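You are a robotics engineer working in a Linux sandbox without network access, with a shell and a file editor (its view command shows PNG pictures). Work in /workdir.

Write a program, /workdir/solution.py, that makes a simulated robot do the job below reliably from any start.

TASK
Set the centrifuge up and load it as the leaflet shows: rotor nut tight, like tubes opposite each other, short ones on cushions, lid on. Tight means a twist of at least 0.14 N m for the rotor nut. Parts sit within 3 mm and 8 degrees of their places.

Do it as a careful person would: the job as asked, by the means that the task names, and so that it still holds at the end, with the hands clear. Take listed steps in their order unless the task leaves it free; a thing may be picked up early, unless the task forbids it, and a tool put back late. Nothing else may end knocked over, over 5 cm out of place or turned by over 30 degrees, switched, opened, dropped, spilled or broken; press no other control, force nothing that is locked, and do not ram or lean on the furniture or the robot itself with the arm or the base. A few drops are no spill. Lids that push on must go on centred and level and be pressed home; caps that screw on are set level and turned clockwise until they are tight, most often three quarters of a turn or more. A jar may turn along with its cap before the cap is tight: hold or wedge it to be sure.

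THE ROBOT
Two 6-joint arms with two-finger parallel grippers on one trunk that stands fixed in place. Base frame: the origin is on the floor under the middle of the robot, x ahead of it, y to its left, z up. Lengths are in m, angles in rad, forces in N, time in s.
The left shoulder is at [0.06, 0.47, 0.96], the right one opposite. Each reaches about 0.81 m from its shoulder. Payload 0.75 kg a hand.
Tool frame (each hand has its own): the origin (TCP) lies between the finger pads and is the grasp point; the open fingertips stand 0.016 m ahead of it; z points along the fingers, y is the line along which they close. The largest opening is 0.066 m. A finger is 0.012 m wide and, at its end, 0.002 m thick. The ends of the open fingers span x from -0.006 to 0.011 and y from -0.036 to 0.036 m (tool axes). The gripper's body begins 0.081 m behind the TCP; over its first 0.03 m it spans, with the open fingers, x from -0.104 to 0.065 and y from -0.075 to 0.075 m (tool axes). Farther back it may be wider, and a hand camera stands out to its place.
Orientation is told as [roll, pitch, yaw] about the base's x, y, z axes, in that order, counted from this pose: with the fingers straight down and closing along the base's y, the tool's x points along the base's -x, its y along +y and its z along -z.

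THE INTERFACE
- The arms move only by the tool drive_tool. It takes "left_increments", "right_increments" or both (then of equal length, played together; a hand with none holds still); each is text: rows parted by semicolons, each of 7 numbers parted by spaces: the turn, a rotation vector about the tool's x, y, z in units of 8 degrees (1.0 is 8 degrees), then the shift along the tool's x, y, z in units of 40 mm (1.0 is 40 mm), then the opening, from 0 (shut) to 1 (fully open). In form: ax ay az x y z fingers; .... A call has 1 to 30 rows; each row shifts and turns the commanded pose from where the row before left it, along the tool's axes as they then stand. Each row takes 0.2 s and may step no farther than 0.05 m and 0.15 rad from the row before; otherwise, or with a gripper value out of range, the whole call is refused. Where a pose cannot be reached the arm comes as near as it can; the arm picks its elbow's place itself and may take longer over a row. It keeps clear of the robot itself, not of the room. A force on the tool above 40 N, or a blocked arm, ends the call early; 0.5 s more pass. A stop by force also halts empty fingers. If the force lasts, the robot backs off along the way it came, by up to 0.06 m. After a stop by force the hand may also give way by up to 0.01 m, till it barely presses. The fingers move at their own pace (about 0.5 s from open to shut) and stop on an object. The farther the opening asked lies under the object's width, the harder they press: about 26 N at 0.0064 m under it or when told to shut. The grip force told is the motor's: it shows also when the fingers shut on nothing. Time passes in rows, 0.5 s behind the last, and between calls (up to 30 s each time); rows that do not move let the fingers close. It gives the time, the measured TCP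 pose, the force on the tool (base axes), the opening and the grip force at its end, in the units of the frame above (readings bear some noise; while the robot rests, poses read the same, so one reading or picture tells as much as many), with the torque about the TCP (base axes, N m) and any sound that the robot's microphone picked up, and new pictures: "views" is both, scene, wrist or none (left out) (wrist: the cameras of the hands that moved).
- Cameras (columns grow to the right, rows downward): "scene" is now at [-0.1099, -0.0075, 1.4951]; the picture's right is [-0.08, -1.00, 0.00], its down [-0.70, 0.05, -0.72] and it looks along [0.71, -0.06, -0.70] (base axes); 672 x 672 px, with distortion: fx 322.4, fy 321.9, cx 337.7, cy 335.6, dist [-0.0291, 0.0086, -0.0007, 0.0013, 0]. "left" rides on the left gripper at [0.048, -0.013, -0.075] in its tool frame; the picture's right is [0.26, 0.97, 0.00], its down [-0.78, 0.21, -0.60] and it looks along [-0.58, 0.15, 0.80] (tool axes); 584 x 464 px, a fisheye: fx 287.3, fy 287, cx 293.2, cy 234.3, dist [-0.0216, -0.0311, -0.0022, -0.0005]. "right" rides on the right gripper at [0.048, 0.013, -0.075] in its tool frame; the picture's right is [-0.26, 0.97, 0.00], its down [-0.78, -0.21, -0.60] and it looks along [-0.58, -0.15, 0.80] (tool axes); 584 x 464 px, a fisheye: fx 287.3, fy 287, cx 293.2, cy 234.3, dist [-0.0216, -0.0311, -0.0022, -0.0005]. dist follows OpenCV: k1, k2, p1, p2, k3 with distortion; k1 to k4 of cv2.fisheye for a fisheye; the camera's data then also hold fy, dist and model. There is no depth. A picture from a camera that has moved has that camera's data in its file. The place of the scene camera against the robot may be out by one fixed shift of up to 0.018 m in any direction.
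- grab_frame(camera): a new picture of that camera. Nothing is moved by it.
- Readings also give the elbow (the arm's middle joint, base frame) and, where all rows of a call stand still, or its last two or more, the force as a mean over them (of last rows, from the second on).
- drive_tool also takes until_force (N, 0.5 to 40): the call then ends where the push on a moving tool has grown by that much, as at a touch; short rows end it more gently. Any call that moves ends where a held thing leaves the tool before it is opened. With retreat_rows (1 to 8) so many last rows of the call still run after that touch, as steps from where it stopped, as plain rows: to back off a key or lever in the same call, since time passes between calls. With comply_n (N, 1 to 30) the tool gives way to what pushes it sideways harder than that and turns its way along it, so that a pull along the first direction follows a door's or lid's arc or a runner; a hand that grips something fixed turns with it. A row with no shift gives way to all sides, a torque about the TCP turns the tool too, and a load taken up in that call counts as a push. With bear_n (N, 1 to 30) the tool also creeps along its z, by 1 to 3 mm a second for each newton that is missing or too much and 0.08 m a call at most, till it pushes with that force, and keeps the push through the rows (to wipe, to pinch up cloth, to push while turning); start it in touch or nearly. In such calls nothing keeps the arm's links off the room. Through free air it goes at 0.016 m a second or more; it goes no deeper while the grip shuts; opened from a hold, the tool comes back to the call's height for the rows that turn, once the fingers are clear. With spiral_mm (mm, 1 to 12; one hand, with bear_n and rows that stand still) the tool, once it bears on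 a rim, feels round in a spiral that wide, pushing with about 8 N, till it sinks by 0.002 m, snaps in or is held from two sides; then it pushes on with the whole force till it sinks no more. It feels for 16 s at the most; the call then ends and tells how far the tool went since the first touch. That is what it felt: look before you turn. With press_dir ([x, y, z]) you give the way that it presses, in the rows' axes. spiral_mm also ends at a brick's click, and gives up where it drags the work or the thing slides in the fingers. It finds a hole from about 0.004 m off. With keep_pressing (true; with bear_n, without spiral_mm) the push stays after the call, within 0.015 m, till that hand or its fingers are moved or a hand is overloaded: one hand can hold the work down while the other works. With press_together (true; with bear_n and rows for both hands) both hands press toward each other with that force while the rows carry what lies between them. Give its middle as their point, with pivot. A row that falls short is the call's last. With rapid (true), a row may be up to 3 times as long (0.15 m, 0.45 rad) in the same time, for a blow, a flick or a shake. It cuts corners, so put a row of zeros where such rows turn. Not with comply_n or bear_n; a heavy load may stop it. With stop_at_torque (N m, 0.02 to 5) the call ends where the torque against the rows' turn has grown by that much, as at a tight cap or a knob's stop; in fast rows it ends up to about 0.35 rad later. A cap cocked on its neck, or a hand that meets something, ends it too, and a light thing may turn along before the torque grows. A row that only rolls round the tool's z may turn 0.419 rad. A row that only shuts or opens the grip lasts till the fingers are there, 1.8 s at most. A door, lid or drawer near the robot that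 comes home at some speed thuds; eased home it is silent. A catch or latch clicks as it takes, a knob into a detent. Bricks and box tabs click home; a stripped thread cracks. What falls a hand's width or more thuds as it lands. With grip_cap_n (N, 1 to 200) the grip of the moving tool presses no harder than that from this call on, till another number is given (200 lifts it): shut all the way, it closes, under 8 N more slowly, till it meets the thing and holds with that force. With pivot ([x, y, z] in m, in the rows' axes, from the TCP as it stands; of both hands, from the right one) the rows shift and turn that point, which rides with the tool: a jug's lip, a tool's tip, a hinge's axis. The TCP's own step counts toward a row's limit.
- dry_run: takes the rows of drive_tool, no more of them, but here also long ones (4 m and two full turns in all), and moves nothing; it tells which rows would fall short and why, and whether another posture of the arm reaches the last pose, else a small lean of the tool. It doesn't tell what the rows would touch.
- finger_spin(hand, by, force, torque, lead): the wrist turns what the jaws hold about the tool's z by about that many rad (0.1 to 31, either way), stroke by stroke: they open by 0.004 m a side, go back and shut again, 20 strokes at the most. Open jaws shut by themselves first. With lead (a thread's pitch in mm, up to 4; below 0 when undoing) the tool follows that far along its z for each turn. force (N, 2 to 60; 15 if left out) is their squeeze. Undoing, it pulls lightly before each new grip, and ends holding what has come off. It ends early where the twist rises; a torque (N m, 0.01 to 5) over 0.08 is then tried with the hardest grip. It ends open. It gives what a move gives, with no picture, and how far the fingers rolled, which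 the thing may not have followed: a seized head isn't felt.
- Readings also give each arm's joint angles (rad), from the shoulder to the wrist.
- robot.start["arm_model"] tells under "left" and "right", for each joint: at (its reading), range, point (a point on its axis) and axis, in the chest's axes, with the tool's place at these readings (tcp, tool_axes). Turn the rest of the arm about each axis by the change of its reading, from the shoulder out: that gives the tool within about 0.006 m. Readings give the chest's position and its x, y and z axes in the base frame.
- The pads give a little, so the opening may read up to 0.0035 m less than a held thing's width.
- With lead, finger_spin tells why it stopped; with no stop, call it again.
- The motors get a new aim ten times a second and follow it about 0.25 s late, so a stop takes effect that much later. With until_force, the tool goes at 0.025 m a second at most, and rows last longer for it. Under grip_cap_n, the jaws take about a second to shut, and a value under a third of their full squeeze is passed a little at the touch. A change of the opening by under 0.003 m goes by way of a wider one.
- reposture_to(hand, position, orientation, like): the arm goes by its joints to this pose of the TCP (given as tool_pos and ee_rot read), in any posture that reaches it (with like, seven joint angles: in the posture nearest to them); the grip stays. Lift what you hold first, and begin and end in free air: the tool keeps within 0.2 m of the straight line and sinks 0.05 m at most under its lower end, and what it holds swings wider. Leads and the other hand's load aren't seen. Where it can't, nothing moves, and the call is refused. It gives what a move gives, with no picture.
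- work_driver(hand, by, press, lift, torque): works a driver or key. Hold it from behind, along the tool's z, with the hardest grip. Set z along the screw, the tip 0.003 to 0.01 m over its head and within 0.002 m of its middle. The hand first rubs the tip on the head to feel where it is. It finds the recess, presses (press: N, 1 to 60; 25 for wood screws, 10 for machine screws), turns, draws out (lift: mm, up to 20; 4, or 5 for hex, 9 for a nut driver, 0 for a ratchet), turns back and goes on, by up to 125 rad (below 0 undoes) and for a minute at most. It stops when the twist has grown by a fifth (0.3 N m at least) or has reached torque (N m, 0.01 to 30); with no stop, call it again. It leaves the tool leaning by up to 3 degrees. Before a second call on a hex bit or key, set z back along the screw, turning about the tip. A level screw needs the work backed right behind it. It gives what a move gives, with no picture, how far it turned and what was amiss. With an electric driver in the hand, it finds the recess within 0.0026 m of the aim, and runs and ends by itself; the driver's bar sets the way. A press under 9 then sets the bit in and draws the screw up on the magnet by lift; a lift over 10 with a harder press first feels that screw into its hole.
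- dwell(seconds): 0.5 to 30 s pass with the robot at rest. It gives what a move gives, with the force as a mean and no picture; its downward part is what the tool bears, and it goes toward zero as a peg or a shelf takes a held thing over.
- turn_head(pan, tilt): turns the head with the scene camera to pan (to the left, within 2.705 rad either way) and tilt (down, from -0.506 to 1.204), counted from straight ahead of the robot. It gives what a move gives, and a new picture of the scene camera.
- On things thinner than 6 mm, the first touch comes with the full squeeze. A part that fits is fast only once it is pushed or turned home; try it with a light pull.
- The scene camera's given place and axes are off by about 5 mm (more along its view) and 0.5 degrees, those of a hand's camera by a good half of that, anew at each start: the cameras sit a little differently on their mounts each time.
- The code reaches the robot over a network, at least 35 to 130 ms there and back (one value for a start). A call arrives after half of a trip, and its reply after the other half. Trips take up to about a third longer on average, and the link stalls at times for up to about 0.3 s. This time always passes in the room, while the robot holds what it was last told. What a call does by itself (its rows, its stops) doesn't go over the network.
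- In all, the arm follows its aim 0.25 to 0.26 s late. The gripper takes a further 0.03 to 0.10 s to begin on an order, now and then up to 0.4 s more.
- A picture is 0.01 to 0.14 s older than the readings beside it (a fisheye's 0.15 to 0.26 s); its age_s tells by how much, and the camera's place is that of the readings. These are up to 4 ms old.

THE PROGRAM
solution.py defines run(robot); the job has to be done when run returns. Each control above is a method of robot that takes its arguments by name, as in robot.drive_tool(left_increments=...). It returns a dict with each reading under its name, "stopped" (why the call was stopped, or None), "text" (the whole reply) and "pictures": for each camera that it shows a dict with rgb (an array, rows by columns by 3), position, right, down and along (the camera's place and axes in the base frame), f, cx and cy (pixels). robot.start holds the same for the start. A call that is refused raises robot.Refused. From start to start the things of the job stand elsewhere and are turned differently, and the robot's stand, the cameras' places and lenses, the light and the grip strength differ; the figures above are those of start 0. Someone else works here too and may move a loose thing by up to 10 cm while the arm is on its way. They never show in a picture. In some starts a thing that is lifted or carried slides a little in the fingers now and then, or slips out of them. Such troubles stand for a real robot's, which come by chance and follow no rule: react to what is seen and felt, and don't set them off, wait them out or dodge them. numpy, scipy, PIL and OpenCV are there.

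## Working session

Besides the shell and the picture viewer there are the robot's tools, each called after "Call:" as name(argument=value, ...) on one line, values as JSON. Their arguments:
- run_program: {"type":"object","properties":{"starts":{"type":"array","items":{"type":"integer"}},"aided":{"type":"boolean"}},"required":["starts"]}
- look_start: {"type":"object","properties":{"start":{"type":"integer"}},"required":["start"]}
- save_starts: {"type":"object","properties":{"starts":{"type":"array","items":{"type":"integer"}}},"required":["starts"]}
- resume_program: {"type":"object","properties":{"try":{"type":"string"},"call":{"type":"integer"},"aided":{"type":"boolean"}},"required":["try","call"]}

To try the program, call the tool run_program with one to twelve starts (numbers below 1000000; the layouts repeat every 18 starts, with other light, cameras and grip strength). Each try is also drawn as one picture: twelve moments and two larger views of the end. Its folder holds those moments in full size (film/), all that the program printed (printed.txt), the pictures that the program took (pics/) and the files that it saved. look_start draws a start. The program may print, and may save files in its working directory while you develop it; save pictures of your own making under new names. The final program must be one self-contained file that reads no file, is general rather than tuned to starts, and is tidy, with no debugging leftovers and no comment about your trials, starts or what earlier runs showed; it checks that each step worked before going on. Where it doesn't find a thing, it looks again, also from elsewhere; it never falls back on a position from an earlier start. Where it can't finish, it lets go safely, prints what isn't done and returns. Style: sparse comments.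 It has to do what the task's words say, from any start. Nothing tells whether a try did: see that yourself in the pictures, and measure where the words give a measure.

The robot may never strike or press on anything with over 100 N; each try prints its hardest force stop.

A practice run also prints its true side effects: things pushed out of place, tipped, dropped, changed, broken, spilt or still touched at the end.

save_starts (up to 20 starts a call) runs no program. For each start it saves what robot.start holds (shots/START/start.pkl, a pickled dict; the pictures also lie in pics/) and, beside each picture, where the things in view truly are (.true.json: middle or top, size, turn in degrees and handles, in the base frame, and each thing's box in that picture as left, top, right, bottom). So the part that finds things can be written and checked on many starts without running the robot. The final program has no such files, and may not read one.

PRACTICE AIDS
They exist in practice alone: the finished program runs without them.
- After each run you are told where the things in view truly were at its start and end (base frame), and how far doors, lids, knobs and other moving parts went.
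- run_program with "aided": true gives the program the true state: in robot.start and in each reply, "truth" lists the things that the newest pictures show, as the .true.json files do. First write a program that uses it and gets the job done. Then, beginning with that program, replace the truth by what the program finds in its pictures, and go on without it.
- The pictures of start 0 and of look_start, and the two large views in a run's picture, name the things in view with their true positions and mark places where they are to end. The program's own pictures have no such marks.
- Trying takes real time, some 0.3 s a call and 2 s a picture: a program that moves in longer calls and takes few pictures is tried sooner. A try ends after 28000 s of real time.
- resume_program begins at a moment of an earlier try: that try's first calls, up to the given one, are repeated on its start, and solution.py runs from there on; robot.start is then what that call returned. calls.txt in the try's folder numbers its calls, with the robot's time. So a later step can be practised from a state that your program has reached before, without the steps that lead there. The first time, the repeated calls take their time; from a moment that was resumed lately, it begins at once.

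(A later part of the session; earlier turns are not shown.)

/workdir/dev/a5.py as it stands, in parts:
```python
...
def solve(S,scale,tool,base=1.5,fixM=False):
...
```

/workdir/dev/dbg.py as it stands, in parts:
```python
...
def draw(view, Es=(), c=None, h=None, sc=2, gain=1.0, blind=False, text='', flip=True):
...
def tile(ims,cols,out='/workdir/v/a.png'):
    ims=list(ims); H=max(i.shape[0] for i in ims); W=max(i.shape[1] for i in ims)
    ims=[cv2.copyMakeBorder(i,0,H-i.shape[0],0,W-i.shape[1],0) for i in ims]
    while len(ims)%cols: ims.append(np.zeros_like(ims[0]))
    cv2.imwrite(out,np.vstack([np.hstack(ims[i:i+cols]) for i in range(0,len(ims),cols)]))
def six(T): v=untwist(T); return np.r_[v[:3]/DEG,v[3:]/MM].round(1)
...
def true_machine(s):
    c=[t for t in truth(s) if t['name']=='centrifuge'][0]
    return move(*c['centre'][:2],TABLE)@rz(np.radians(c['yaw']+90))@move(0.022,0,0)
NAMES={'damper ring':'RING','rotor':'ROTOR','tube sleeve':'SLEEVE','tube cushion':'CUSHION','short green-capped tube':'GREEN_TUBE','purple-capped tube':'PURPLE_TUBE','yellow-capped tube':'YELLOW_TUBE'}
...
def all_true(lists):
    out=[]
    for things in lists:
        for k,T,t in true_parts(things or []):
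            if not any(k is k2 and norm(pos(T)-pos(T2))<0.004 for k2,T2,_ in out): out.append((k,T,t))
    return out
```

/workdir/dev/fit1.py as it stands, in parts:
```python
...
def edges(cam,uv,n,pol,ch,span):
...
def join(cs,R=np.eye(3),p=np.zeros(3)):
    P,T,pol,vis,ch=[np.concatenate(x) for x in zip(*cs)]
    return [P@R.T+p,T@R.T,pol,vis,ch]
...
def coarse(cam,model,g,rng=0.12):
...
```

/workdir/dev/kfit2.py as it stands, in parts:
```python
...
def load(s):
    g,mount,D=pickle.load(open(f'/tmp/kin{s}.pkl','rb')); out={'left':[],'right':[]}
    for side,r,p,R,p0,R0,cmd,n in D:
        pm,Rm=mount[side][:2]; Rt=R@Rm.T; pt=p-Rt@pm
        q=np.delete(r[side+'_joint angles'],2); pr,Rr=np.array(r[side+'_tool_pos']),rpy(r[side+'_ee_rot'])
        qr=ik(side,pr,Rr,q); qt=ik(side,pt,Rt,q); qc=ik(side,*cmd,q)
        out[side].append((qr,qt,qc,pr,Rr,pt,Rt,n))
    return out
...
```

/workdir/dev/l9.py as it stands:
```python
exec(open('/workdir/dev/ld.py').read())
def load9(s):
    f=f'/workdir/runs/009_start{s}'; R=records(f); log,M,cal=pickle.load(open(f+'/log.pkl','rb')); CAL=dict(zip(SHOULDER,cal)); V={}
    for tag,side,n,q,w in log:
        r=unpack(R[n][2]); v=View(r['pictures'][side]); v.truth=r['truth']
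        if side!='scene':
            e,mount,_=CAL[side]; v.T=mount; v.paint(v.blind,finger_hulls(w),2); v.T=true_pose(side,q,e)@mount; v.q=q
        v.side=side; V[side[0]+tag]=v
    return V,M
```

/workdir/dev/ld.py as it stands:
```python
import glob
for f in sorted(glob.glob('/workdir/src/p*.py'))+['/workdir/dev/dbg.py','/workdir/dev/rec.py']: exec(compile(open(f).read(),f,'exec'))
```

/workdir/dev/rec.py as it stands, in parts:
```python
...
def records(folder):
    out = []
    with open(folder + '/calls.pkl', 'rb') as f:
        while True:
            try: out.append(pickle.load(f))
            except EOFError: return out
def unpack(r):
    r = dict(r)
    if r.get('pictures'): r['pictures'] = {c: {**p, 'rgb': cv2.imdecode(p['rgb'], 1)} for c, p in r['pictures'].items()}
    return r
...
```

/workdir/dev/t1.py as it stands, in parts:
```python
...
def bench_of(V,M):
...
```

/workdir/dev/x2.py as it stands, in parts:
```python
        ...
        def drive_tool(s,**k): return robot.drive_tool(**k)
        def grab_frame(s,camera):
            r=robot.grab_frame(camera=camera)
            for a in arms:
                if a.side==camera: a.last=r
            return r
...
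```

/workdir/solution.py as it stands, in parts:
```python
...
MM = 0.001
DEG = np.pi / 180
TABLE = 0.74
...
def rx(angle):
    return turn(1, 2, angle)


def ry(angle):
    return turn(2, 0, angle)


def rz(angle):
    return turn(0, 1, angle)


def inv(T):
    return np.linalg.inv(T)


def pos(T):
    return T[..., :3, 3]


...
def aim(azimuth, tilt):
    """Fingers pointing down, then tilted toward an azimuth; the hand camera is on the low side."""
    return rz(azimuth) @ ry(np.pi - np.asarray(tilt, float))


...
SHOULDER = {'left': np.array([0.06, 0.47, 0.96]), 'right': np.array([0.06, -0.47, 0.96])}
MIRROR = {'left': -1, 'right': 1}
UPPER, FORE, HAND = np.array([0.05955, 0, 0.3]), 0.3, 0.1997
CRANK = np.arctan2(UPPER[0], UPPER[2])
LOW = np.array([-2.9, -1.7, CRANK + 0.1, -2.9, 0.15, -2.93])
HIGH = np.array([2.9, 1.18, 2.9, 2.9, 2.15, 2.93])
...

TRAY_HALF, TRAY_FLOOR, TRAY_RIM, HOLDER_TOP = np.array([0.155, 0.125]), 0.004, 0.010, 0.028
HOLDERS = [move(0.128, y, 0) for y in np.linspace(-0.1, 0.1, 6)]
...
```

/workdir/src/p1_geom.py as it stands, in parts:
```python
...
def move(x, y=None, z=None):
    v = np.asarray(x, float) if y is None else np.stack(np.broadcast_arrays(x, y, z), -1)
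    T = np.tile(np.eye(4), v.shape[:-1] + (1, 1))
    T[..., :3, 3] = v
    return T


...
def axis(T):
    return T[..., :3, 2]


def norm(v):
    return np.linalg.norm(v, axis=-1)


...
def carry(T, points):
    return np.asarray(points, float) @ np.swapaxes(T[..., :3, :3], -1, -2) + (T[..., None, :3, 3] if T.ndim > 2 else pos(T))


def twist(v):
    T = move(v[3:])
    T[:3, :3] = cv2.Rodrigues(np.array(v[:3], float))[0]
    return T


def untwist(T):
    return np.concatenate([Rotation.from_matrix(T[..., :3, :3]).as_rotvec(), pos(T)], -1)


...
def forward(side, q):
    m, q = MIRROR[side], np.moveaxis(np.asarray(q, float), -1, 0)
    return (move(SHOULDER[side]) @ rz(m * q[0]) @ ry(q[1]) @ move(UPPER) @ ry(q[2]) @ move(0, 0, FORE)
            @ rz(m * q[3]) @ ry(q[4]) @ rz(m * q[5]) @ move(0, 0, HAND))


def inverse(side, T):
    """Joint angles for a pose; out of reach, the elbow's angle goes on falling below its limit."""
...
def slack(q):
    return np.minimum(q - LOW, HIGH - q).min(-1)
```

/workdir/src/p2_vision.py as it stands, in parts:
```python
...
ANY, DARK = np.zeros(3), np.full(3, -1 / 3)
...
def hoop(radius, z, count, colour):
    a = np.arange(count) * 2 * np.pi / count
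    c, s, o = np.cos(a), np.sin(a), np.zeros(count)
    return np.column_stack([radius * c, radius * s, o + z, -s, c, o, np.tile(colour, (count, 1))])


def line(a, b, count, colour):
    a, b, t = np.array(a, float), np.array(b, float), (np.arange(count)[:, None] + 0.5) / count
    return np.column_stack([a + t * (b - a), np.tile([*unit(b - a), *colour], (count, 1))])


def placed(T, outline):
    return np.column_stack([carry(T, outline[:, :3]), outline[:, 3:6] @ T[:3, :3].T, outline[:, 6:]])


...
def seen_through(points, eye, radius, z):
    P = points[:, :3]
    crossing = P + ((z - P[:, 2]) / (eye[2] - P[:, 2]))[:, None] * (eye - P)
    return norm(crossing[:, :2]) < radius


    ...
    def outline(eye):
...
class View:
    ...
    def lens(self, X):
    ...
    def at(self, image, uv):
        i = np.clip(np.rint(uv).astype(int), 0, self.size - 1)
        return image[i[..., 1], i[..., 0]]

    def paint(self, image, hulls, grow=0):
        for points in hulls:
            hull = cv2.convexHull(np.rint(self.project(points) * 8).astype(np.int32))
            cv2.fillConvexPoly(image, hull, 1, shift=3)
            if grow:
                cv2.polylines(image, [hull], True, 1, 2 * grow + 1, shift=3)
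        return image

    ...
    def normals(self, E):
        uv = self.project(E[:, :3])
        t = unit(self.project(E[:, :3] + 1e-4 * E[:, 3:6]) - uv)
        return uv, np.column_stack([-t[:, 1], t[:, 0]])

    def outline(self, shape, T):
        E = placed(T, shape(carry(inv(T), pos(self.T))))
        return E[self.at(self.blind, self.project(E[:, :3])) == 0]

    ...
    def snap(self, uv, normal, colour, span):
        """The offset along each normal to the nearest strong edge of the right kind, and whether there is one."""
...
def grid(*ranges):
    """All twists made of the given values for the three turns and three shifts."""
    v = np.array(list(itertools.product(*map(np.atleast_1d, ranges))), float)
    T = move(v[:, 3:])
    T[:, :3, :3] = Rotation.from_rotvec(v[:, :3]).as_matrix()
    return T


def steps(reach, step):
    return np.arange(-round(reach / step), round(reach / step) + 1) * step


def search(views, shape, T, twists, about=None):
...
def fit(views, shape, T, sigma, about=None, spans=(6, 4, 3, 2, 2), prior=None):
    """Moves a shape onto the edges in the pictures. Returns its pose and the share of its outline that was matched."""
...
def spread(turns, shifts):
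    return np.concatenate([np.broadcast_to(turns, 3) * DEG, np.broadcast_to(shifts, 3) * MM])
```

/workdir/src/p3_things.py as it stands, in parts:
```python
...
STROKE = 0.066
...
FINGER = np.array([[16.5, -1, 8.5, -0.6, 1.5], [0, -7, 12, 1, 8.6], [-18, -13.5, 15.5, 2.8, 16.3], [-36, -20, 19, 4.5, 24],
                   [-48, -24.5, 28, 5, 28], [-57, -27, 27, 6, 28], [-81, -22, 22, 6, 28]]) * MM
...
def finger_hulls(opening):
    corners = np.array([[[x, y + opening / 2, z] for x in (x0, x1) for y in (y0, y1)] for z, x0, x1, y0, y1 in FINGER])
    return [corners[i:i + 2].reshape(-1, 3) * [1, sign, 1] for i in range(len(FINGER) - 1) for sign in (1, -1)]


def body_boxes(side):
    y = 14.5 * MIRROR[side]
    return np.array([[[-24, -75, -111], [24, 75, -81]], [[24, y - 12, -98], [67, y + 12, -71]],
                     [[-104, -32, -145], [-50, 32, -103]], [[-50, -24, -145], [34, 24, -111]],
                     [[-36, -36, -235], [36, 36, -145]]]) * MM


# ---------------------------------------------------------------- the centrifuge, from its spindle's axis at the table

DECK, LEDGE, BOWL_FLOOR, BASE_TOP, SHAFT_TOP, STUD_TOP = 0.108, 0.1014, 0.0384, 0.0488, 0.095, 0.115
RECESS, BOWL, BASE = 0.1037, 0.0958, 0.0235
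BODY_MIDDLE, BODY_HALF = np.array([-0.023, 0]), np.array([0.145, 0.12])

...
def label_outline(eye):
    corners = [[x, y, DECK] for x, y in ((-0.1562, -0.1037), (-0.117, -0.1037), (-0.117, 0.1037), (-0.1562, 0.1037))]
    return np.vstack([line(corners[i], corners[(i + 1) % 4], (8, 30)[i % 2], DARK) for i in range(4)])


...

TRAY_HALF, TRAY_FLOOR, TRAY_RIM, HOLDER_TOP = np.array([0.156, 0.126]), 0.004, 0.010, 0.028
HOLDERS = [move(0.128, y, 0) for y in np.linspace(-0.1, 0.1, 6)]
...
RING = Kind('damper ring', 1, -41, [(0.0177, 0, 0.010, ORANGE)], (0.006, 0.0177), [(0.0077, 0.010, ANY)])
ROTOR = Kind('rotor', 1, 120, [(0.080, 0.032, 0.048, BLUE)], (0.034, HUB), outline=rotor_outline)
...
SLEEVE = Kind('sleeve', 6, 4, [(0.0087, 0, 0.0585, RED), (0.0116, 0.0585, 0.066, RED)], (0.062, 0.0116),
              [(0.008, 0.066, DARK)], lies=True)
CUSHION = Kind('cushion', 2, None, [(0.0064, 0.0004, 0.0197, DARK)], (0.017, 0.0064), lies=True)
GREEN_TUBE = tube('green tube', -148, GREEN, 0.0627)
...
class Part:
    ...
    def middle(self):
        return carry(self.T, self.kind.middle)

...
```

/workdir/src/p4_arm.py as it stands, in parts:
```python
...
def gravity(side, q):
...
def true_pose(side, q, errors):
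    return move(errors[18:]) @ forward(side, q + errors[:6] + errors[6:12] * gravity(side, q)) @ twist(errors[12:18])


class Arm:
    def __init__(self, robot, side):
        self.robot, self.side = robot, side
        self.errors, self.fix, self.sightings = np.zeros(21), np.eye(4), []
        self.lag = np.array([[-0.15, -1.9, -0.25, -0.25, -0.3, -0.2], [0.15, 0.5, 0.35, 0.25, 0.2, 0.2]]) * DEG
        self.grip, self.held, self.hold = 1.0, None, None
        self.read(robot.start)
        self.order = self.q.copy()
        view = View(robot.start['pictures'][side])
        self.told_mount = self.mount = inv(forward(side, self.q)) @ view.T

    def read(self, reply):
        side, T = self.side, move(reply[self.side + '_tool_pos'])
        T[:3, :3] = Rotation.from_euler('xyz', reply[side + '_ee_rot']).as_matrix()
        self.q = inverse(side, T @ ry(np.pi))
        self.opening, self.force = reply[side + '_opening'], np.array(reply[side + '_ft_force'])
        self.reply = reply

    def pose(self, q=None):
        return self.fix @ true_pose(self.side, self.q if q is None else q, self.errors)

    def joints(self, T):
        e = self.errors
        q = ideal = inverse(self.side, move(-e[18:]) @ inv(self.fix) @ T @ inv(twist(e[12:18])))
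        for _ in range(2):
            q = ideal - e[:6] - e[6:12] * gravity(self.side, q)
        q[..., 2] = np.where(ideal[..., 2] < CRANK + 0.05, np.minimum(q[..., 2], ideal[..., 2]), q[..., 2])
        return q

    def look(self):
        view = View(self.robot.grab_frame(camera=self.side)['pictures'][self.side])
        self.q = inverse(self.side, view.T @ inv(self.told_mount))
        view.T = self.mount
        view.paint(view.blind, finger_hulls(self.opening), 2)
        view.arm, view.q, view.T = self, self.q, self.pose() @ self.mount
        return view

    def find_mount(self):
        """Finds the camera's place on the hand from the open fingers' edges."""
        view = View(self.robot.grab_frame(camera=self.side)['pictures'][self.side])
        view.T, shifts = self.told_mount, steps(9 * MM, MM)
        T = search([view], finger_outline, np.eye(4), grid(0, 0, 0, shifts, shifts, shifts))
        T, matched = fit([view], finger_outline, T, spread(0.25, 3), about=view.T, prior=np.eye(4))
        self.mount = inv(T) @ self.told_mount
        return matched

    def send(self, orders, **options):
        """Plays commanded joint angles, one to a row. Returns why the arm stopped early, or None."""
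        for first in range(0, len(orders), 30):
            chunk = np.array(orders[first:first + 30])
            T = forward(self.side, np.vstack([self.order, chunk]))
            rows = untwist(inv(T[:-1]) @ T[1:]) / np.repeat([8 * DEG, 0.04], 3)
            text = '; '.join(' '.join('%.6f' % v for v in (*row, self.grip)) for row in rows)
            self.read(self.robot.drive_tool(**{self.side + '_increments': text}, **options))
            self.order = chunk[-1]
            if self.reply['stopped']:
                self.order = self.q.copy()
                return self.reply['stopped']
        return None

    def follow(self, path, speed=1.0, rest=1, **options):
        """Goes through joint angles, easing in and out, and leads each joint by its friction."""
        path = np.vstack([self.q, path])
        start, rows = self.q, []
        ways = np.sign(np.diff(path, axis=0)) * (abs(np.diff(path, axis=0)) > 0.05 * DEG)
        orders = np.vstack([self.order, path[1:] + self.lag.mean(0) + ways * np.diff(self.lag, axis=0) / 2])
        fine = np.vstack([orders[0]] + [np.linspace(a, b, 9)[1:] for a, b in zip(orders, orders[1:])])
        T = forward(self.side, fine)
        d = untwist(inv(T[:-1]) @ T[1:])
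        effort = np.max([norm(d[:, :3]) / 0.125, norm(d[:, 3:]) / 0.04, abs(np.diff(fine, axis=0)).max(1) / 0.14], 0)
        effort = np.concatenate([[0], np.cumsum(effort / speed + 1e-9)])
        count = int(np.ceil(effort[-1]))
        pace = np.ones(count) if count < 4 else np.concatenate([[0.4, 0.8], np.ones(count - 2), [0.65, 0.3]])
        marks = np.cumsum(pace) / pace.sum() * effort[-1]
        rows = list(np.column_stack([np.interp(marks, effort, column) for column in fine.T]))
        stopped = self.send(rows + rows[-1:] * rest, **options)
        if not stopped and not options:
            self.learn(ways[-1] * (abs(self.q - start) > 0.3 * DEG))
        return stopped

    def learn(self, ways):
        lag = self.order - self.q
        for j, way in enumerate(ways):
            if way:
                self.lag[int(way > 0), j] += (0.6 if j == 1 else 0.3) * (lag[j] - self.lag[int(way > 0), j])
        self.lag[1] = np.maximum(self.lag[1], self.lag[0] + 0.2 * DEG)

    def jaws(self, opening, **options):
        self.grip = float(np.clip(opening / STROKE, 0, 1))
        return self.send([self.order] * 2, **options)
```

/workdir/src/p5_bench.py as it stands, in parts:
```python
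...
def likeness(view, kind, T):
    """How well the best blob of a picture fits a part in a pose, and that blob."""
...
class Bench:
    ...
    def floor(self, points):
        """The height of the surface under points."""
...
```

View /workdir/v/a.png

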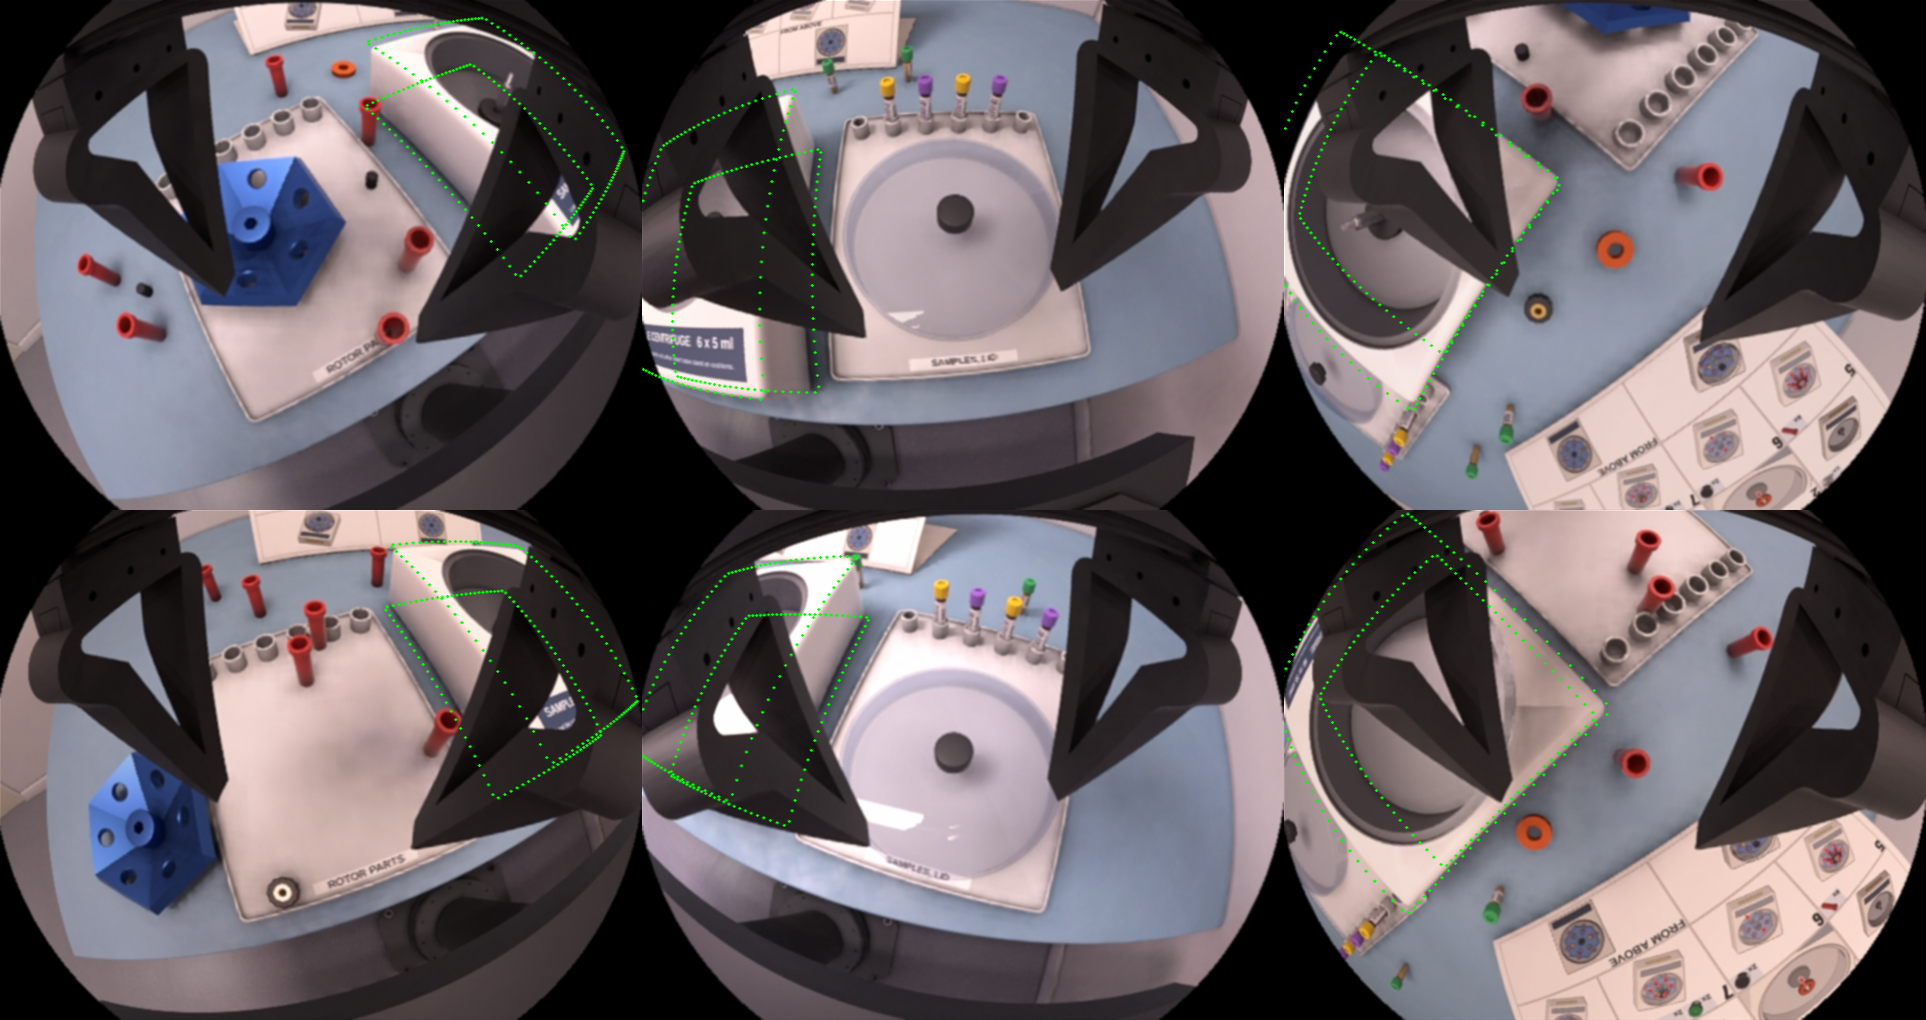

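```bash
cd /workdir; cat dev/bun.py; cat > dev/bun2.py <<'E'
__name__='x'
exec(open('/workdir/dev/t1.py').read())
from scipy.sparse import lil_matrix
# dims: machine
D0=dict(deck=0.101,ledge=0.0944,floor=0.0314,base_top=0.0418,recess=0.1037,bowl=0.0958,base=0.0235,lx0=-0.1562,lx1=-0.117,ly=0.1037)
def mshape(d):
    def f(eye,keep=None):
        c=[[x,y,d['deck']] for x,y in ((d['lx0'],-d['ly']),(d['lx1'],-d['ly']),(d['lx1'],d['ly']),(d['lx0'],d['ly']))]
        a,b,fl,ba=hoop(d['recess'],d['deck'],90,DARK),hoop(d['bowl'],d['ledge'],90,DARK),hoop(d['bowl'],d['floor'],90,-DARK),hoop(d['base'],d['base_top'],40,DARK)
        ft=hoop(d['base'],d['floor'],40,DARK)
        E=np.vstack([a,b,fl,ba,ft]+[line(c[i],c[(i+1)%4],(8,30)[i%2],DARK) for i in range(4)])
        if keep is None:
            vis=lambda P:seen_through(P,eye,d['recess']-0.002,d['deck'])&seen_through(P,eye,d['bowl']-0.002,d['ledge'])
            keep=np.r_[a[:,:2]@eye[:2]<0.9*d['recess']**2,(b[:,:2]@eye[:2]<0.9*d['bowl']**2)&seen_through(b,eye,d['recess']-0.002,d['deck']),vis(fl),vis(ba)&(ba[:,:2]@eye[:2]<0),vis(ft)&(ft[:,:2]@eye[:2]>0.003),np.ones(76,bool)]
        return E,keep
    return f
data=[]
for s in (27,33,35):
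    V,M=load9(s); B=bench_of(V,M); log,_,cal=pickle.load(open(f'runs/009_start{s}/log.pkl','rb'))
    P=[(k,move(pos(T))) for k,T,t in all_true([v.truth for v in V.values()]) if k in (SLEEVE,RING,CUSHION,GREEN_TUBE)]
    D=true_machine(s%18)@inv(M)@move(0,0,-0.007)
    vs=[v for v in V.values() if v.fisheye]
    for v in vs: v.T=D@v.T
    data.append(dict(vs=vs,P=P,M=true_machine(s%18),cal=dict(zip(SHOULDER,cal))))
keys=list(D0); d=dict(D0)
for it,span in enumerate((8,5,3,2,2)):
    obs=[]
    for si,S in enumerate(data):
        for vi,v in enumerate(S['vs']):
            eye=carry(inv(S['M']),pos(v.T)); E,keep=mshape(d)(eye); W=placed(S['M'],E); uv,n=v.normals(W); keep&=v.at(v.blind,uv)==0
            if keep.sum()>100 and eye[2]>0.2 and norm(eye)<0.42:
                o,f=v.snap(uv,n,W[:,6:],span); keep&=f; obs.append((si,vi,-1,keep,(uv+o[:,None]*n)[keep],n[keep]))
            for pi,(k,T) in enumerate(S['P']):
                if norm(pos(T)-pos(v.T))>0.42 or likeness(v,k,T)[0]<0.1: continue
                W=v.outline(k.outline,T); W=W[W[:,6:].any(1)]; W=W[(W[:,2]>T[2,3]+0.004)]
                if len(W)<15: continue
                uv,n=v.normals(W); o,f=v.snap(uv,n,W[:,6:],span); obs.append((si,vi,pi,W[f,:3],(uv+o[:,None]*n)[f],n[f]))
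    nv=[len(S['vs']) for S in data]; off=np.cumsum([len(keys)+1]+[3+6*n for n in nv])
    def res(x):
        dd={k:d[k]+x[i] for i,k in enumerate(keys)}; E0=mshape(dd)(None,True)[0][:,:3]; out=[]
        for si,vi,pi,W,uv,n in obs:
            S=data[si]; v=S['vs'][vi]; o=off[si]; T=v.T@twist(x[o+3+6*vi:o+9+6*vi])
            X=carry(S['M']@move(x[o],x[o+1],0)@rz(x[o+2]),E0[W]) if pi<0 else W
            out.append(((v.lens((X-pos(T))@T[:3,:3])-uv)*n).sum(1)*(1 if pi<0 else 0.6))
        return np.concatenate(out+[x/0.02])
    N=off[-1]; sp=lil_matrix((sum(len(o[4]) for o in obs)+N,N),dtype=int); r=0
    for si,vi,pi,W,uv,n in obs:
        o=off[si]; sp[r:r+len(uv),o+3+6*vi:o+9+6*vi]=1
        if pi<0: sp[r:r+len(uv),:len(keys)]=1; sp[r:r+len(uv),o:o+3]=1
        r+=len(uv)
    for i in range(N): sp[r+i,i]=1
    from scipy.optimize._numdiff import approx_derivative
    J=approx_derivative(res,np.zeros(N),abs_step=1e-6,method='2-point',sparsity=sp).tocsr(); r0=res(np.zeros(N)); x=np.zeros(N)
    for k in range(8):
        w=1/(1+((r0+J@x)/max(0.6,span/(1+k)))**2)**2; w[-N:]=1; A=(J.T@J.multiply(w[:,None])).toarray(); x=np.linalg.solve(A,-J.T@(w*r0))
    d={k:d[k]+x[i] for i,k in enumerate(keys)}
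    for si,S in enumerate(data):
        o=off[si]; S['M']=S['M']@move(x[o],x[o+1],0)@rz(x[o+2])
        for vi,v in enumerate(S['vs']): v.T=v.T@twist(x[o+3+6*vi:o+9+6*vi])
    print(it,len(obs),np.median(abs(r0+J@x)).round(2),{k:round(v*1000,1) for k,v in d.items()},flush=True)
for s,S in zip((27,33,35),data): print(six(inv(true_machine(s%18))@S['M']))
E
python3 dev/bun2.py
```

```text
def bundle(views, model, campose, x0, sig, spans, dep=None, verbose=True):
    """x0, sig: dicts. model(g, view)->outline in world; campose(g, name, view) sets view.T / view.f"""
    names=list(x0); g=dict(x0); S=np.array([sig[k] for k in names]); prior=np.array([x0[k] for k in names])
    for span in spans:
        Js,rs=[],[]
        for name,v in views.items():
            campose(g,name,v); E=model(g,name,v); uv,n=v.normals(E); off,ok=v.snap(uv,n,E[:,6:],span); ok&=v.at(v.blind,uv)==0
            J=np.zeros((ok.sum(),len(names)))
            for i,k in enumerate(names):
                if dep and not dep(k,name): continue
                for h in (1e-6,-1e-6):
                    g2=dict(g); g2[k]+=h; campose(g2,name,v); E2=E if k.startswith('c_') else model(g2,name,v)
                    if len(E2)==len(E): J[:,i]=((v.project(E2[:,:3])-uv)*n).sum(1)[ok]/h; break
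            campose(g,name,v); Js.append(J); rs.append(off[ok]); v.E=E; v.res=off[ok]
        J,r=np.vstack(Js),np.concatenate(rs); x=np.array([g[k] for k in names]); d=np.zeros(len(x))
        for it in range(8):
            w=2/(1+((J@d-r)/max(0.5,span/(1+it)))**2)**2
            A=J.T@(J*w[:,None])+np.diag(S**-2); d=np.linalg.solve(A,J.T@(w*r)-(x-prior)/S**2)
        g=dict(zip(names,x+d))
        if verbose: print(span,len(r),np.median(abs(J@d-r)).round(3),flush=True)
    for name,v in views.items(): campose(g,name,v); v.E=model(g,name,v)
    return g,dict(zip(names,np.sqrt(np.diag(np.linalg.inv(A)))))
0 159 0.15 {'deck': np.float64(100.8), 'ledge': np.float64(94.5), 'floor': np.float64(30.9), 'base_top': np.float64(41.9), 'recess': np.float64(105.2), 'bowl': np.float64(96.8), 'base': np.float64(23.6), 'lx0': np.float64(-157.8), 'lx1': np.float64(-118.3), 'ly': np.float64(104.6)}
1 159 0.12 {'deck': np.float64(100.7), 'ledge': np.float64(94.4), 'floor': np.float64(30.7), 'base_top': np.float64(41.8), 'recess': np.float64(105.2), 'bowl': np.float64(96.9), 'base': np.float64(23.6), 'lx0': np.float64(-157.9), 'lx1': np.float64(-118.4), 'ly': np.float64(104.7)}
2 159 0.12 {'deck': np.float64(100.7), 'ledge': np.float64(94.4), 'floor': np.float64(30.7), 'base_top': np.float64(41.8), 'recess': np.float64(105.2), 'bowl': np.float64(96.9), 'base': np.float64(23.6), 'lx0': np.float64(-158.0), 'lx1': np.float64(-118.4), 'ly': np.float64(104.7)}
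3 159 0.12 {'deck': np.float64(100.7), 'ledge': np.float64(94.4), 'floor': np.float64(30.7), 'base_top': np.float64(41.8), 'recess': np.float64(105.2), 'bowl': np.float64(96.9), 'base': np.float64(23.6), 'lx0': np.float64(-158.0), 'lx1': np.float64(-118.4), 'ly': np.float64(104.7)}
4 159 0.12 {'deck': np.float64(100.7), 'ledge': np.float64(94.4), 'floor': np.float64(30.8), 'base_top': np.float64(41.8), 'recess': np.float64(105.2), 'bowl': np.float64(96.9), 'base': np.float64(23.6), 'lx0': np.float64(-158.0), 'lx1': np.float64(-118.4), 'ly': np.float64(104.7)}
[ 0.   0.  -0.3  3.2  0.2  0. ]
[0.  0.  0.3 2.5 0.  0. ]
[0.  0.  0.3 2.9 0.1 0. ]
```

```bash
cd /workdir; python3 - <<'E'
s=open('src/p3_things.py').read()
s=s.replace("0.108, 0.1014, 0.0384, 0.0488, 0.095, 0.115","0.1007, 0.0944, 0.0308, 0.0418, 0.088, 0.108")
s=s.replace("RECESS, BOWL, BASE = 0.1037, 0.0958, 0.0235","RECESS, BOWL, BASE = 0.1052, 0.0969, 0.0236")
s=s.replace("np.array([-0.023, 0])","np.array([-0.025, 0])")
s=s.replace("((-0.1562, -0.1037), (-0.117, -0.1037), (-0.117, 0.1037), (-0.1562, 0.1037))","((-0.158, -0.1047), (-0.1184, -0.1047), (-0.1184, 0.1047), (-0.158, 0.1047))")
s=s.replace("np.array([0.156, 0.126]), 0.004","np.array([0.155, 0.125]), 0.004")
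s=s.replace('''

# ---------------------------------------------------------------- the centrifuge, from''','''

def hand_hulls(side, opening):
    return finger_hulls(opening) + [np.array(list(itertools.product(*box.T))) for box in body_boxes(side)]


def hand_points(side, opening):
    """Points on the hand's surface, closer together toward the fingertips."""
    found = []
    for z in np.array([16.5, 11, 4, -4, -13, -23, -34, -46, -58, -70]) * MM:
        x0, x1, y0, y1 = (np.interp(-z, -FINGER[:, 0], column) for column in FINGER.T[1:])
        found += [[x, sign * (y + opening / 2), z] for x in np.linspace(x0, x1, int((x1 - x0) / 0.012) + 3)
                  for y in (y0, y1) for sign in (1, -1)]
    for low, high in body_boxes(side):
        P = np.array(list(itertools.product(*(np.linspace(a, b, int((b - a) / 0.022) + 2) for a, b in zip(low, high)))))
        found += list(P[((P == low) | (P == high)).any(1)])
    return np.array(found)


# ---------------------------------------------------------------- the centrifuge, from''')
open('src/p3_things.py','w').write(s)
s=open('dev/dbg.py').read()
s=s.replace("move(0.022,0,0)","move(0.025,0,0)")
open('dev/dbg.py','w').write(s)
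s=open('src/p4_arm.py').read()
a=s.index("class Arm:")
s=s[:a]+'''class Arm:
    def __init__(self, robot, side):
        self.robot, self.side = robot, side
        self.errors, self.fix, self.sightings = np.zeros(21), np.eye(4), []
        self.lead = np.array([0, -0.7, 0.1, 0, 0, 0]) * DEG
        self.play = np.array([0.15, 1.1, 0.25, 0.25, 0.25, 0.2]) * DEG
        self.ways, self.grip, self.held, self.hold, self.white = np.zeros(6), 1.0, None, None, 1.0
        self.read(robot.start)
        self.order = self.q.copy()
        self.told_mount = self.mount = inv(forward(side, self.q)) @ View(robot.start['pictures'][side]).T

    def read(self, reply):
        side, T = self.side, move(reply[self.side + '_tool_pos'])
        T[:3, :3] = Rotation.from_euler('xyz', reply[side + '_ee_rot']).as_matrix()
        self.q = inverse(side, T @ ry(np.pi))
        self.opening, self.force = reply[side + '_opening'], np.array(reply[side + '_ft_force'])
        self.torque = np.array(reply[side + '_wrist_torque'])
        if self.held:
            self.held.T = self.pose() @ self.hold

    def pose(self, q=None):
        return self.fix @ true_pose(self.side, self.q if q is None else q, self.errors)

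    def joints(self, T):
        e = self.errors
        q = ideal = inverse(self.side, move(-e[18:]) @ inv(self.fix) @ T @ inv(twist(e[12:18])))
        for _ in range(2):
            q = ideal - e[:6] - e[6:12] * gravity(self.side, q)
        q[..., 2] = np.where(ideal[..., 2] < CRANK + 0.05, np.minimum(q[..., 2], ideal[..., 2]), q[..., 2])
        return q

    def forearm(self, q):
        elbow = move(SHOULDER[self.side]) @ rz(MIRROR[self.side] * q[..., 0]) @ ry(q[..., 1]) @ move(UPPER)
        return carry(elbow @ ry(q[..., 2]), np.linspace([0, 0, 0], [0, 0, FORE], 7))

    def hulls(self):
        cube = np.array(list(itertools.product((-0.035, 0.035), repeat=3)))
        return ([carry(self.pose(), hull) for hull in hand_hulls(self.side, self.opening)]
                + [(self.forearm(self.q)[:, None] + cube).reshape(-1, 3)])

    def look(self):
        view = View(self.robot.grab_frame(camera=self.side)['pictures'][self.side], self.white)
        self.q = inverse(self.side, view.T @ inv(self.told_mount))
        view.T = self.mount
        view.paint(view.blind, finger_hulls(self.opening), 2)
        view.arm, view.T = self, self.pose() @ self.mount
        return view

    def find_mount(self):
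        """Finds the camera's place on the hand from the open fingers' edges."""
        view = View(self.robot.grab_frame(camera=self.side)['pictures'][self.side])
        view.T, shifts = self.told_mount, steps(9 * MM, MM)
        T = search([view], finger_outline, np.eye(4), grid(0, 0, 0, shifts, shifts, shifts))
        T, matched = fit([view], finger_outline, T, spread(0.25, 3), about=view.T, prior=np.eye(4))
        self.mount = inv(T) @ self.told_mount
        return matched

    def send(self, orders, **options):
        """Plays commanded joint angles, one to a row. Returns why the arm stopped early, or None."""
        for first in range(0, len(orders), 30):
            chunk = np.array(orders[first:first + 30])
            T = forward(self.side, np.vstack([self.order, chunk]))
            rows = untwist(inv(T[:-1]) @ T[1:]) / np.repeat([8 * DEG, 0.04], 3)
            text = '; '.join(' '.join('%.6f' % v for v in (*row, self.grip)) for row in rows)
            reply = self.robot.drive_tool(**{self.side + '_increments': text}, **options)
            self.read(reply)
            self.order = chunk[-1]
            if reply['stopped']:
                note('stopped', self.side, reply['stopped'])  #D
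                self.order, self.ways = self.q.copy(), np.zeros(6)
                return reply['stopped']
        return None

    def follow(self, path, speed=1.0, **options):
        """Goes through joint angles, easing in and out, and leads each joint by its friction."""
        start, orders, ways = self.q, [self.order], self.ways
        for a, b in zip([self.q, *path], path):
            moving = abs(b - a) > 0.02 * DEG
            ways, before = np.where(moving, np.sign(b - a), ways), ways
            orders.append(np.where(moving & (ways != before), a + self.lead + 0.8 * ways * self.play, orders[-1]))
            orders.append(np.where(moving, b + self.lead + ways * self.play, orders[-1]))
        fine = np.vstack([orders[0]] + [np.linspace(a, b, 5)[1:] for a, b in zip(orders, orders[1:])])
        T = forward(self.side, fine)
        d = untwist(inv(T[:-1]) @ T[1:])
        effort = np.max([norm(d[:, :3]) / 0.125, norm(d[:, 3:]) / 0.04, abs(np.diff(fine, axis=0)).max(1) / 0.14], 0)
        effort = np.concatenate([[0], np.cumsum(effort / np.tile(np.repeat([1, speed], 4), len(path)) + 1e-9)])
        count = int(np.ceil(effort[-1]))
        pace = np.ones(count) if count < 4 else np.concatenate([[0.4, 0.8], np.ones(count - 2), [0.65, 0.3]])
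        marks = np.cumsum(pace) / pace.sum() * effort[-1]
        rows = list(np.column_stack([np.interp(marks, effort, column) for column in fine.T]))
        stopped = self.send(rows + rows[-1:], **options)
        if not stopped:
            self.ways = ways
            self.learn(abs(self.q - start))
        return stopped

    def learn(self, moved):
        surprise = np.clip(self.order - self.q - self.lead - self.ways * self.play, -DEG, DEG) * (moved > 0.02 * DEG)
        self.play = np.clip(self.play + 0.1 * surprise * self.ways * (moved > 0.3 * DEG), 0.1 * DEG, 2 * DEG)
        self.lead += surprise * [0.7, 0.9, 0.7, 0.3, 0.3, 0.3]

    def glide(self, *poses, speed=0.6, **options):
        """Takes the tool along straight lines."""
        way = [self.pose()]
        for T in poses:
            start, step = way[-1], untwist(inv(way[-1]) @ T)
            way += [start @ twist(step * s) for s in np.linspace(0, 1, int(norm(step[3:]) / 0.02 + norm(step[:3]) / 0.2) + 2)[1:]]
        return self.follow(np.clip(self.joints(np.array(way[1:])), LOW, HIGH), speed, **options)

    def nudge(self, point, goal, speed=0.3, **options):
        """Takes a point of the tool a short way with the first three joints; the wrist's are too coarse."""
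        q = self.q.copy()
        for _ in range(3):
            P = carry(self.pose(q + 1e-5 * np.eye(4, 6, -1)), [point])[:, 0]
            J = (P[1:] - P[0]).T / 1e-5
            q[:3] += np.linalg.solve(J.T @ J + 1e-4 * np.eye(3), J.T @ (goal - P[0]))
        return self.follow([np.clip(q, LOW - 0.05, HIGH + 0.05)], speed, **options)

    def settle(self, point, goal, direction, tolerance):
        """Nudges until a point of the tool is on the line through a goal, and roughly at the goal."""
        for attempt in range(7):
            miss = goal - carry(self.pose(), point)
            note('   settle', (miss / MM).round(1))  #D
            if norm(miss - 0.6 * (miss @ direction) * direction) < tolerance * (1 + 0.1 * attempt):
                break
            self.nudge(point, goal)

    def jaws(self, opening, **options):
        self.grip = float(np.clip(opening / STROKE, 0, 1))
        return self.send([self.order] * 2, **options)
'''
open('src/p4_arm.py','w').write(s)
E
cat > src/p6_plan.py <<'E'


# ---------------------------------------------------------------- choosing grips, ways and viewpoints

PAD = np.array([0.0037, 0, 0.0115])
TILTS, TURNS = steps(90 * DEG, 5 * DEG), np.arange(24) * 15 * DEG
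GAPE, SLIP, FEASIBLE = 0.014, 0.008, 12
CARRY_HEIGHT = TABLE + 0.14


class Seat:
    """Where a part belongs; how far up its axis from there it starts to go in; how far up it is let go."""

    def __init__(self, kind, host, T, entry, release):
        self.kind, self.host, self.local, self.entry, self.release = kind, host, T, entry, release
        self.costs = {}

    def pose(self, height=0.0):
        return self.host.T @ self.local @ move(0, 0, height)


def grips(kind):
    """The tool in a part's frame, for all tilts about the line of the pads and all turns round the part."""
    return move(0, 0, kind.grip_height) @ rz(TURNS) @ ry(np.pi - TILTS[:, None]) @ move(-PAD)


def strain(q):
    nearness = np.minimum(q - LOW, HIGH - q)
    cost = 3 * np.exp(-np.maximum(nearness, 0) / 0.08).sum(-1) + 0.1 * abs(q[..., 3]) + 0.05 * abs(q[..., 5])
    return np.where(nearness.min(-1) > 0, cost, np.inf)


def standoff(T):
    """The pose from which the camera sees a grip's place from clear above everything."""
    back = T @ move(0, 0, -min(0.1 / max(-axis(T)[2], 0.1), 0.17))
    return move(0, 0, max(0.02, CARRY_HEIGHT + 0.02 - back[2, 3])) @ back


class Planner:
    def __init__(self, bench):
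        self.bench = bench

    def crowding(self, arm, poses, opening, without=None):
        """Grows from 0 to 10 as the hand's margin to its surroundings is used up."""
        P = hand_points(arm.side, opening)
        margin = 3 * MM + 0.08 * np.minimum(0.0165 - P[:, 2], 0.12)
        W = carry(poses, P)
        gap = np.minimum(self.bench.gap(W, without), W[..., 2] - TABLE + 2 * MM)
        return 10 * np.maximum(1 - gap / margin, 0).max(-1) ** 2

    def cost(self, arm, stages, opening, without=None):
        cost = np.max([strain(arm.joints(T)) for T in stages], 0)
        for T in stages:
            hopeful = cost < FEASIBLE
            if hopeful.any():
                cost[hopeful] += self.crowding(arm, T[hopeful], opening, without)
        return cost

    def grasps(self, part):
        T = part.T @ grips(part.kind)
        tips = carry(T, finger_hulls(2 * part.kind.grip_radius + GAPE)[0][:4])[..., 2].min(-1)
        return move(0, 0, np.clip(self.bench.floor(part.middle()) + 2 * MM - tips, 0, 4 * MM)) @ T

    def pick_costs(self, arm, part):
        T = self.grasps(part)
        cost = self.cost(arm, [T], 2 * part.kind.grip_radius + GAPE, part) + 0.3 * strain(arm.joints(move(0, 0, 0.06) @ T))
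        return cost + 30 * np.maximum(abs(T[..., 2, 1]) - abs(axis(part.T)[2]) * 0.2, 0) ** 2

    def place_costs(self, arm, seat, holds, without):
        stages = [seat.pose(height) @ holds for height in (seat.release, seat.entry + 0.012)]
        return self.cost(arm, stages, 2 * seat.kind.grip_radius + SLIP, without)

    def grip(self, arm, part, seat):
        """The cost and the tool pose of the best grip that takes a part to a seat."""
        if arm.side not in seat.costs:
            cost = self.place_costs(arm, seat, grips(part.kind), part)
            period = 4 if part.kind is ROTOR else 1
            seat.costs[arm.side] = np.tile(cost.reshape(len(TILTS), -1, period).min(1), len(TURNS) // period)
        T = self.grasps(part)
        cost = seat.costs[arm.side] + (TILTS[:, None] / DEG / 50) ** 2 + (TILTS[:, None] < -0.1)
        if cost.min() < FEASIBLE:
            cost = cost + self.pick_costs(arm, part) + 0.05 * abs(arm.joints(T) - arm.q).sum(-1)
        best = np.unravel_index(cost.argmin(), cost.shape)
        return cost[best], T[best]

    def apart(self, arm, q, other, other_q):
        """The gap between two arms for each of the first one's postures, against all of the other's."""
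        def cloud(a, joints):
            hand = carry(a.pose(joints), hand_points(a.side, a.opening)[::7])
            return np.concatenate([hand, a.forearm(joints)], 1), np.repeat([0.01, 0.045], [hand.shape[1], 7])

        (P, r), (Q, s) = cloud(arm, np.atleast_2d(q)), cloud(other, np.atleast_2d(other_q))
        return np.array([(cdist(points, Q.reshape(-1, 3)) - r[:, None] - np.tile(s, len(Q))).min() for points in P])

    def headroom(self, arm, q):
        P = hand_points(arm.side, max(arm.opening, arm.grip * STROKE))[::2]
        if arm.held:
            P = np.vstack([P, carry(arm.hold, np.vstack(arm.held.kind.hulls) * 1.0)])
        W = carry(arm.pose(q), P)
        return np.minimum(self.bench.gap(W, arm.held), W[..., 2] - TABLE - 0.09).min(-1)

    def way(self, arm, goal):
        """Joint angles from here to a goal, arching as high as needed to clear everything."""
        s = np.linspace(0, 1, int(abs(goal - arm.q).max() / 0.06) + 4)[:, None]
        options = []
        for rise in (0, 0.08, 0.16, 0.28, 0.45):
            path = arm.q + s * (goal - arm.q) - rise * np.sqrt(4 * s * (1 - s)) * np.eye(6)[1]
            room = self.headroom(arm, path)
            options.append((room[1:-1].min(), path[1:]))
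            if options[-1][0] >= min(0.025, room[0] - MM, room[-1] - MM):
                break
        return max(options, key=lambda option: option[0])[1]

    def viewpoints(self, arm, target, distance):
        """Postures that show a point from clear above the table, and how steeply each looks down."""
        toward = target - SHOULDER[arm.side]
        turn, tilt, roll = np.array(list(itertools.product(steps(0.6, 0.3), np.arange(-0.45, 1.3, 0.15), steps(2.6, 0.65)))).T
        R = aim(np.arctan2(toward[1], toward[0]) + turn, tilt) @ rz(roll)
        C = R @ arm.mount @ rx(0.12)
        q = arm.joints(move(target - pos(C) - distance * axis(C)) @ R)
        good = (slack(q) > 0.05) & (axis(C)[:, 2] < -0.5)
        P = carry(arm.pose(q[good]), hand_points(arm.side, STROKE)[::5])
        good[good] = ((P[..., 2].min(1) > CARRY_HEIGHT) & (self.bench.gap(P).min(1) > 0.029)
                      & (abs(P[..., 1]).max(1) < max(0.58, abs(target[1]) + 0.08)))
        return q[good], -axis(C)[good, 2]
E
cat > /tmp/a.py <<'E'
exec(open('/workdir/dev/l9.py').read())
print(hand_points('left',0.03).shape)
R=records('runs/009_start34'); log,_,cal=pickle.load(open('runs/009_start34/log.pkl','rb'))
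v=View(unpack(R[5][2])['pictures']['scene'])
T=search([v],lambda eye:hoop(RECESS,DECK,60,DARK),move(0.45,0,TABLE),grid(0,0,0,steps(0.2,0.005),steps(0.4,0.005),0))
T=search([v],label_outline,T,grid(0,0,steps(np.pi,0.03),0,0,0))
M,m=fit([v],machine_outline,T,spread([0,0,5],[20,20,0]),spans=(4,3,2,2)); print(six(M),m,six(true_machine(16)))
ims=[]
for tag,side,n,q,w in log:
    if tag[:3]!='cal': continue
    v=View(unpack(R[n][2])['pictures'][side]); mount=cal[side=='right'][1]; v.T=mount; v.paint(v.blind,finger_hulls(w),2); v.T=forward(side,q)@mount
    t=time.time(); out=[]
    S0=search([v],machine_outline,M,grid(steps(0.16,0.012),steps(0.16,0.012),steps(0.09,0.03),0,0,steps(0.02,0.02)),about=v.T)
    S,m=fit([v],machine_outline,S0,spread(4,20),about=v.T,spans=(12,8,6,4,3,2,2),prior=M)
    print(tag,side,round(m,2),six(inv(v.T)@S@inv(M)@v.T),round(time.time()-t,1))
    if side=='left' and len(ims)<3: ims.append(draw(v,[v.outline(machine_outline,S)],sc=1.1))
tile(ims,3)
E
python3 /tmp/a.py
```

```text
(530, 3)
[  0.   -0.    0.1 441.6 -28.5 740. ] 0.9401408450704225 [  0.   0.   0. 441. -26. 740.]
cal0 left 0.99 [ 0.6 -1.3  6.7  6.8 -2.   4.1] 4.3
cal1 left 0.98 [ 2.4 -4.   6.8  6.1 -3.9  1.6] 4.1
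cal2 left 0.97 [-1.1 -3.2  7.2  7.5 -2.   5. ] 4.6
cal3 left 0.97 [ 1.8 -6.1  6.   4.6 -0.6  3.5] 4.5
cal4 left 0.98 [-1.7 -4.   6.9  8.3 -2.2  5.9] 4.7
cal5 left 0.99 [-1.9 -4.4  6.5 10.  -1.3  8.2] 6.4
cal0 right 0.99 [ 0.2  0.  -1.2  3.   0.1  3.3] 3.9
cal1 right 0.98 [ 0.6  0.3 -1.3  1.7  0.4  2.9] 4.4
cal2 right 0.98 [-0.1  0.5 -1.4  2.2 -1.8  1.5] 4.3
cal3 right 0.99 [ 0.6  1.  -1.2  0.6  2.4  3.7] 4.8
cal4 right 0.99 [-0.   0.6 -1.3 -0.5 -3.1  1.7] 4.4
cal5 right 0.99 [-0.1  0.6 -0.9 -2.5 -2.   3.3] 6.3
```

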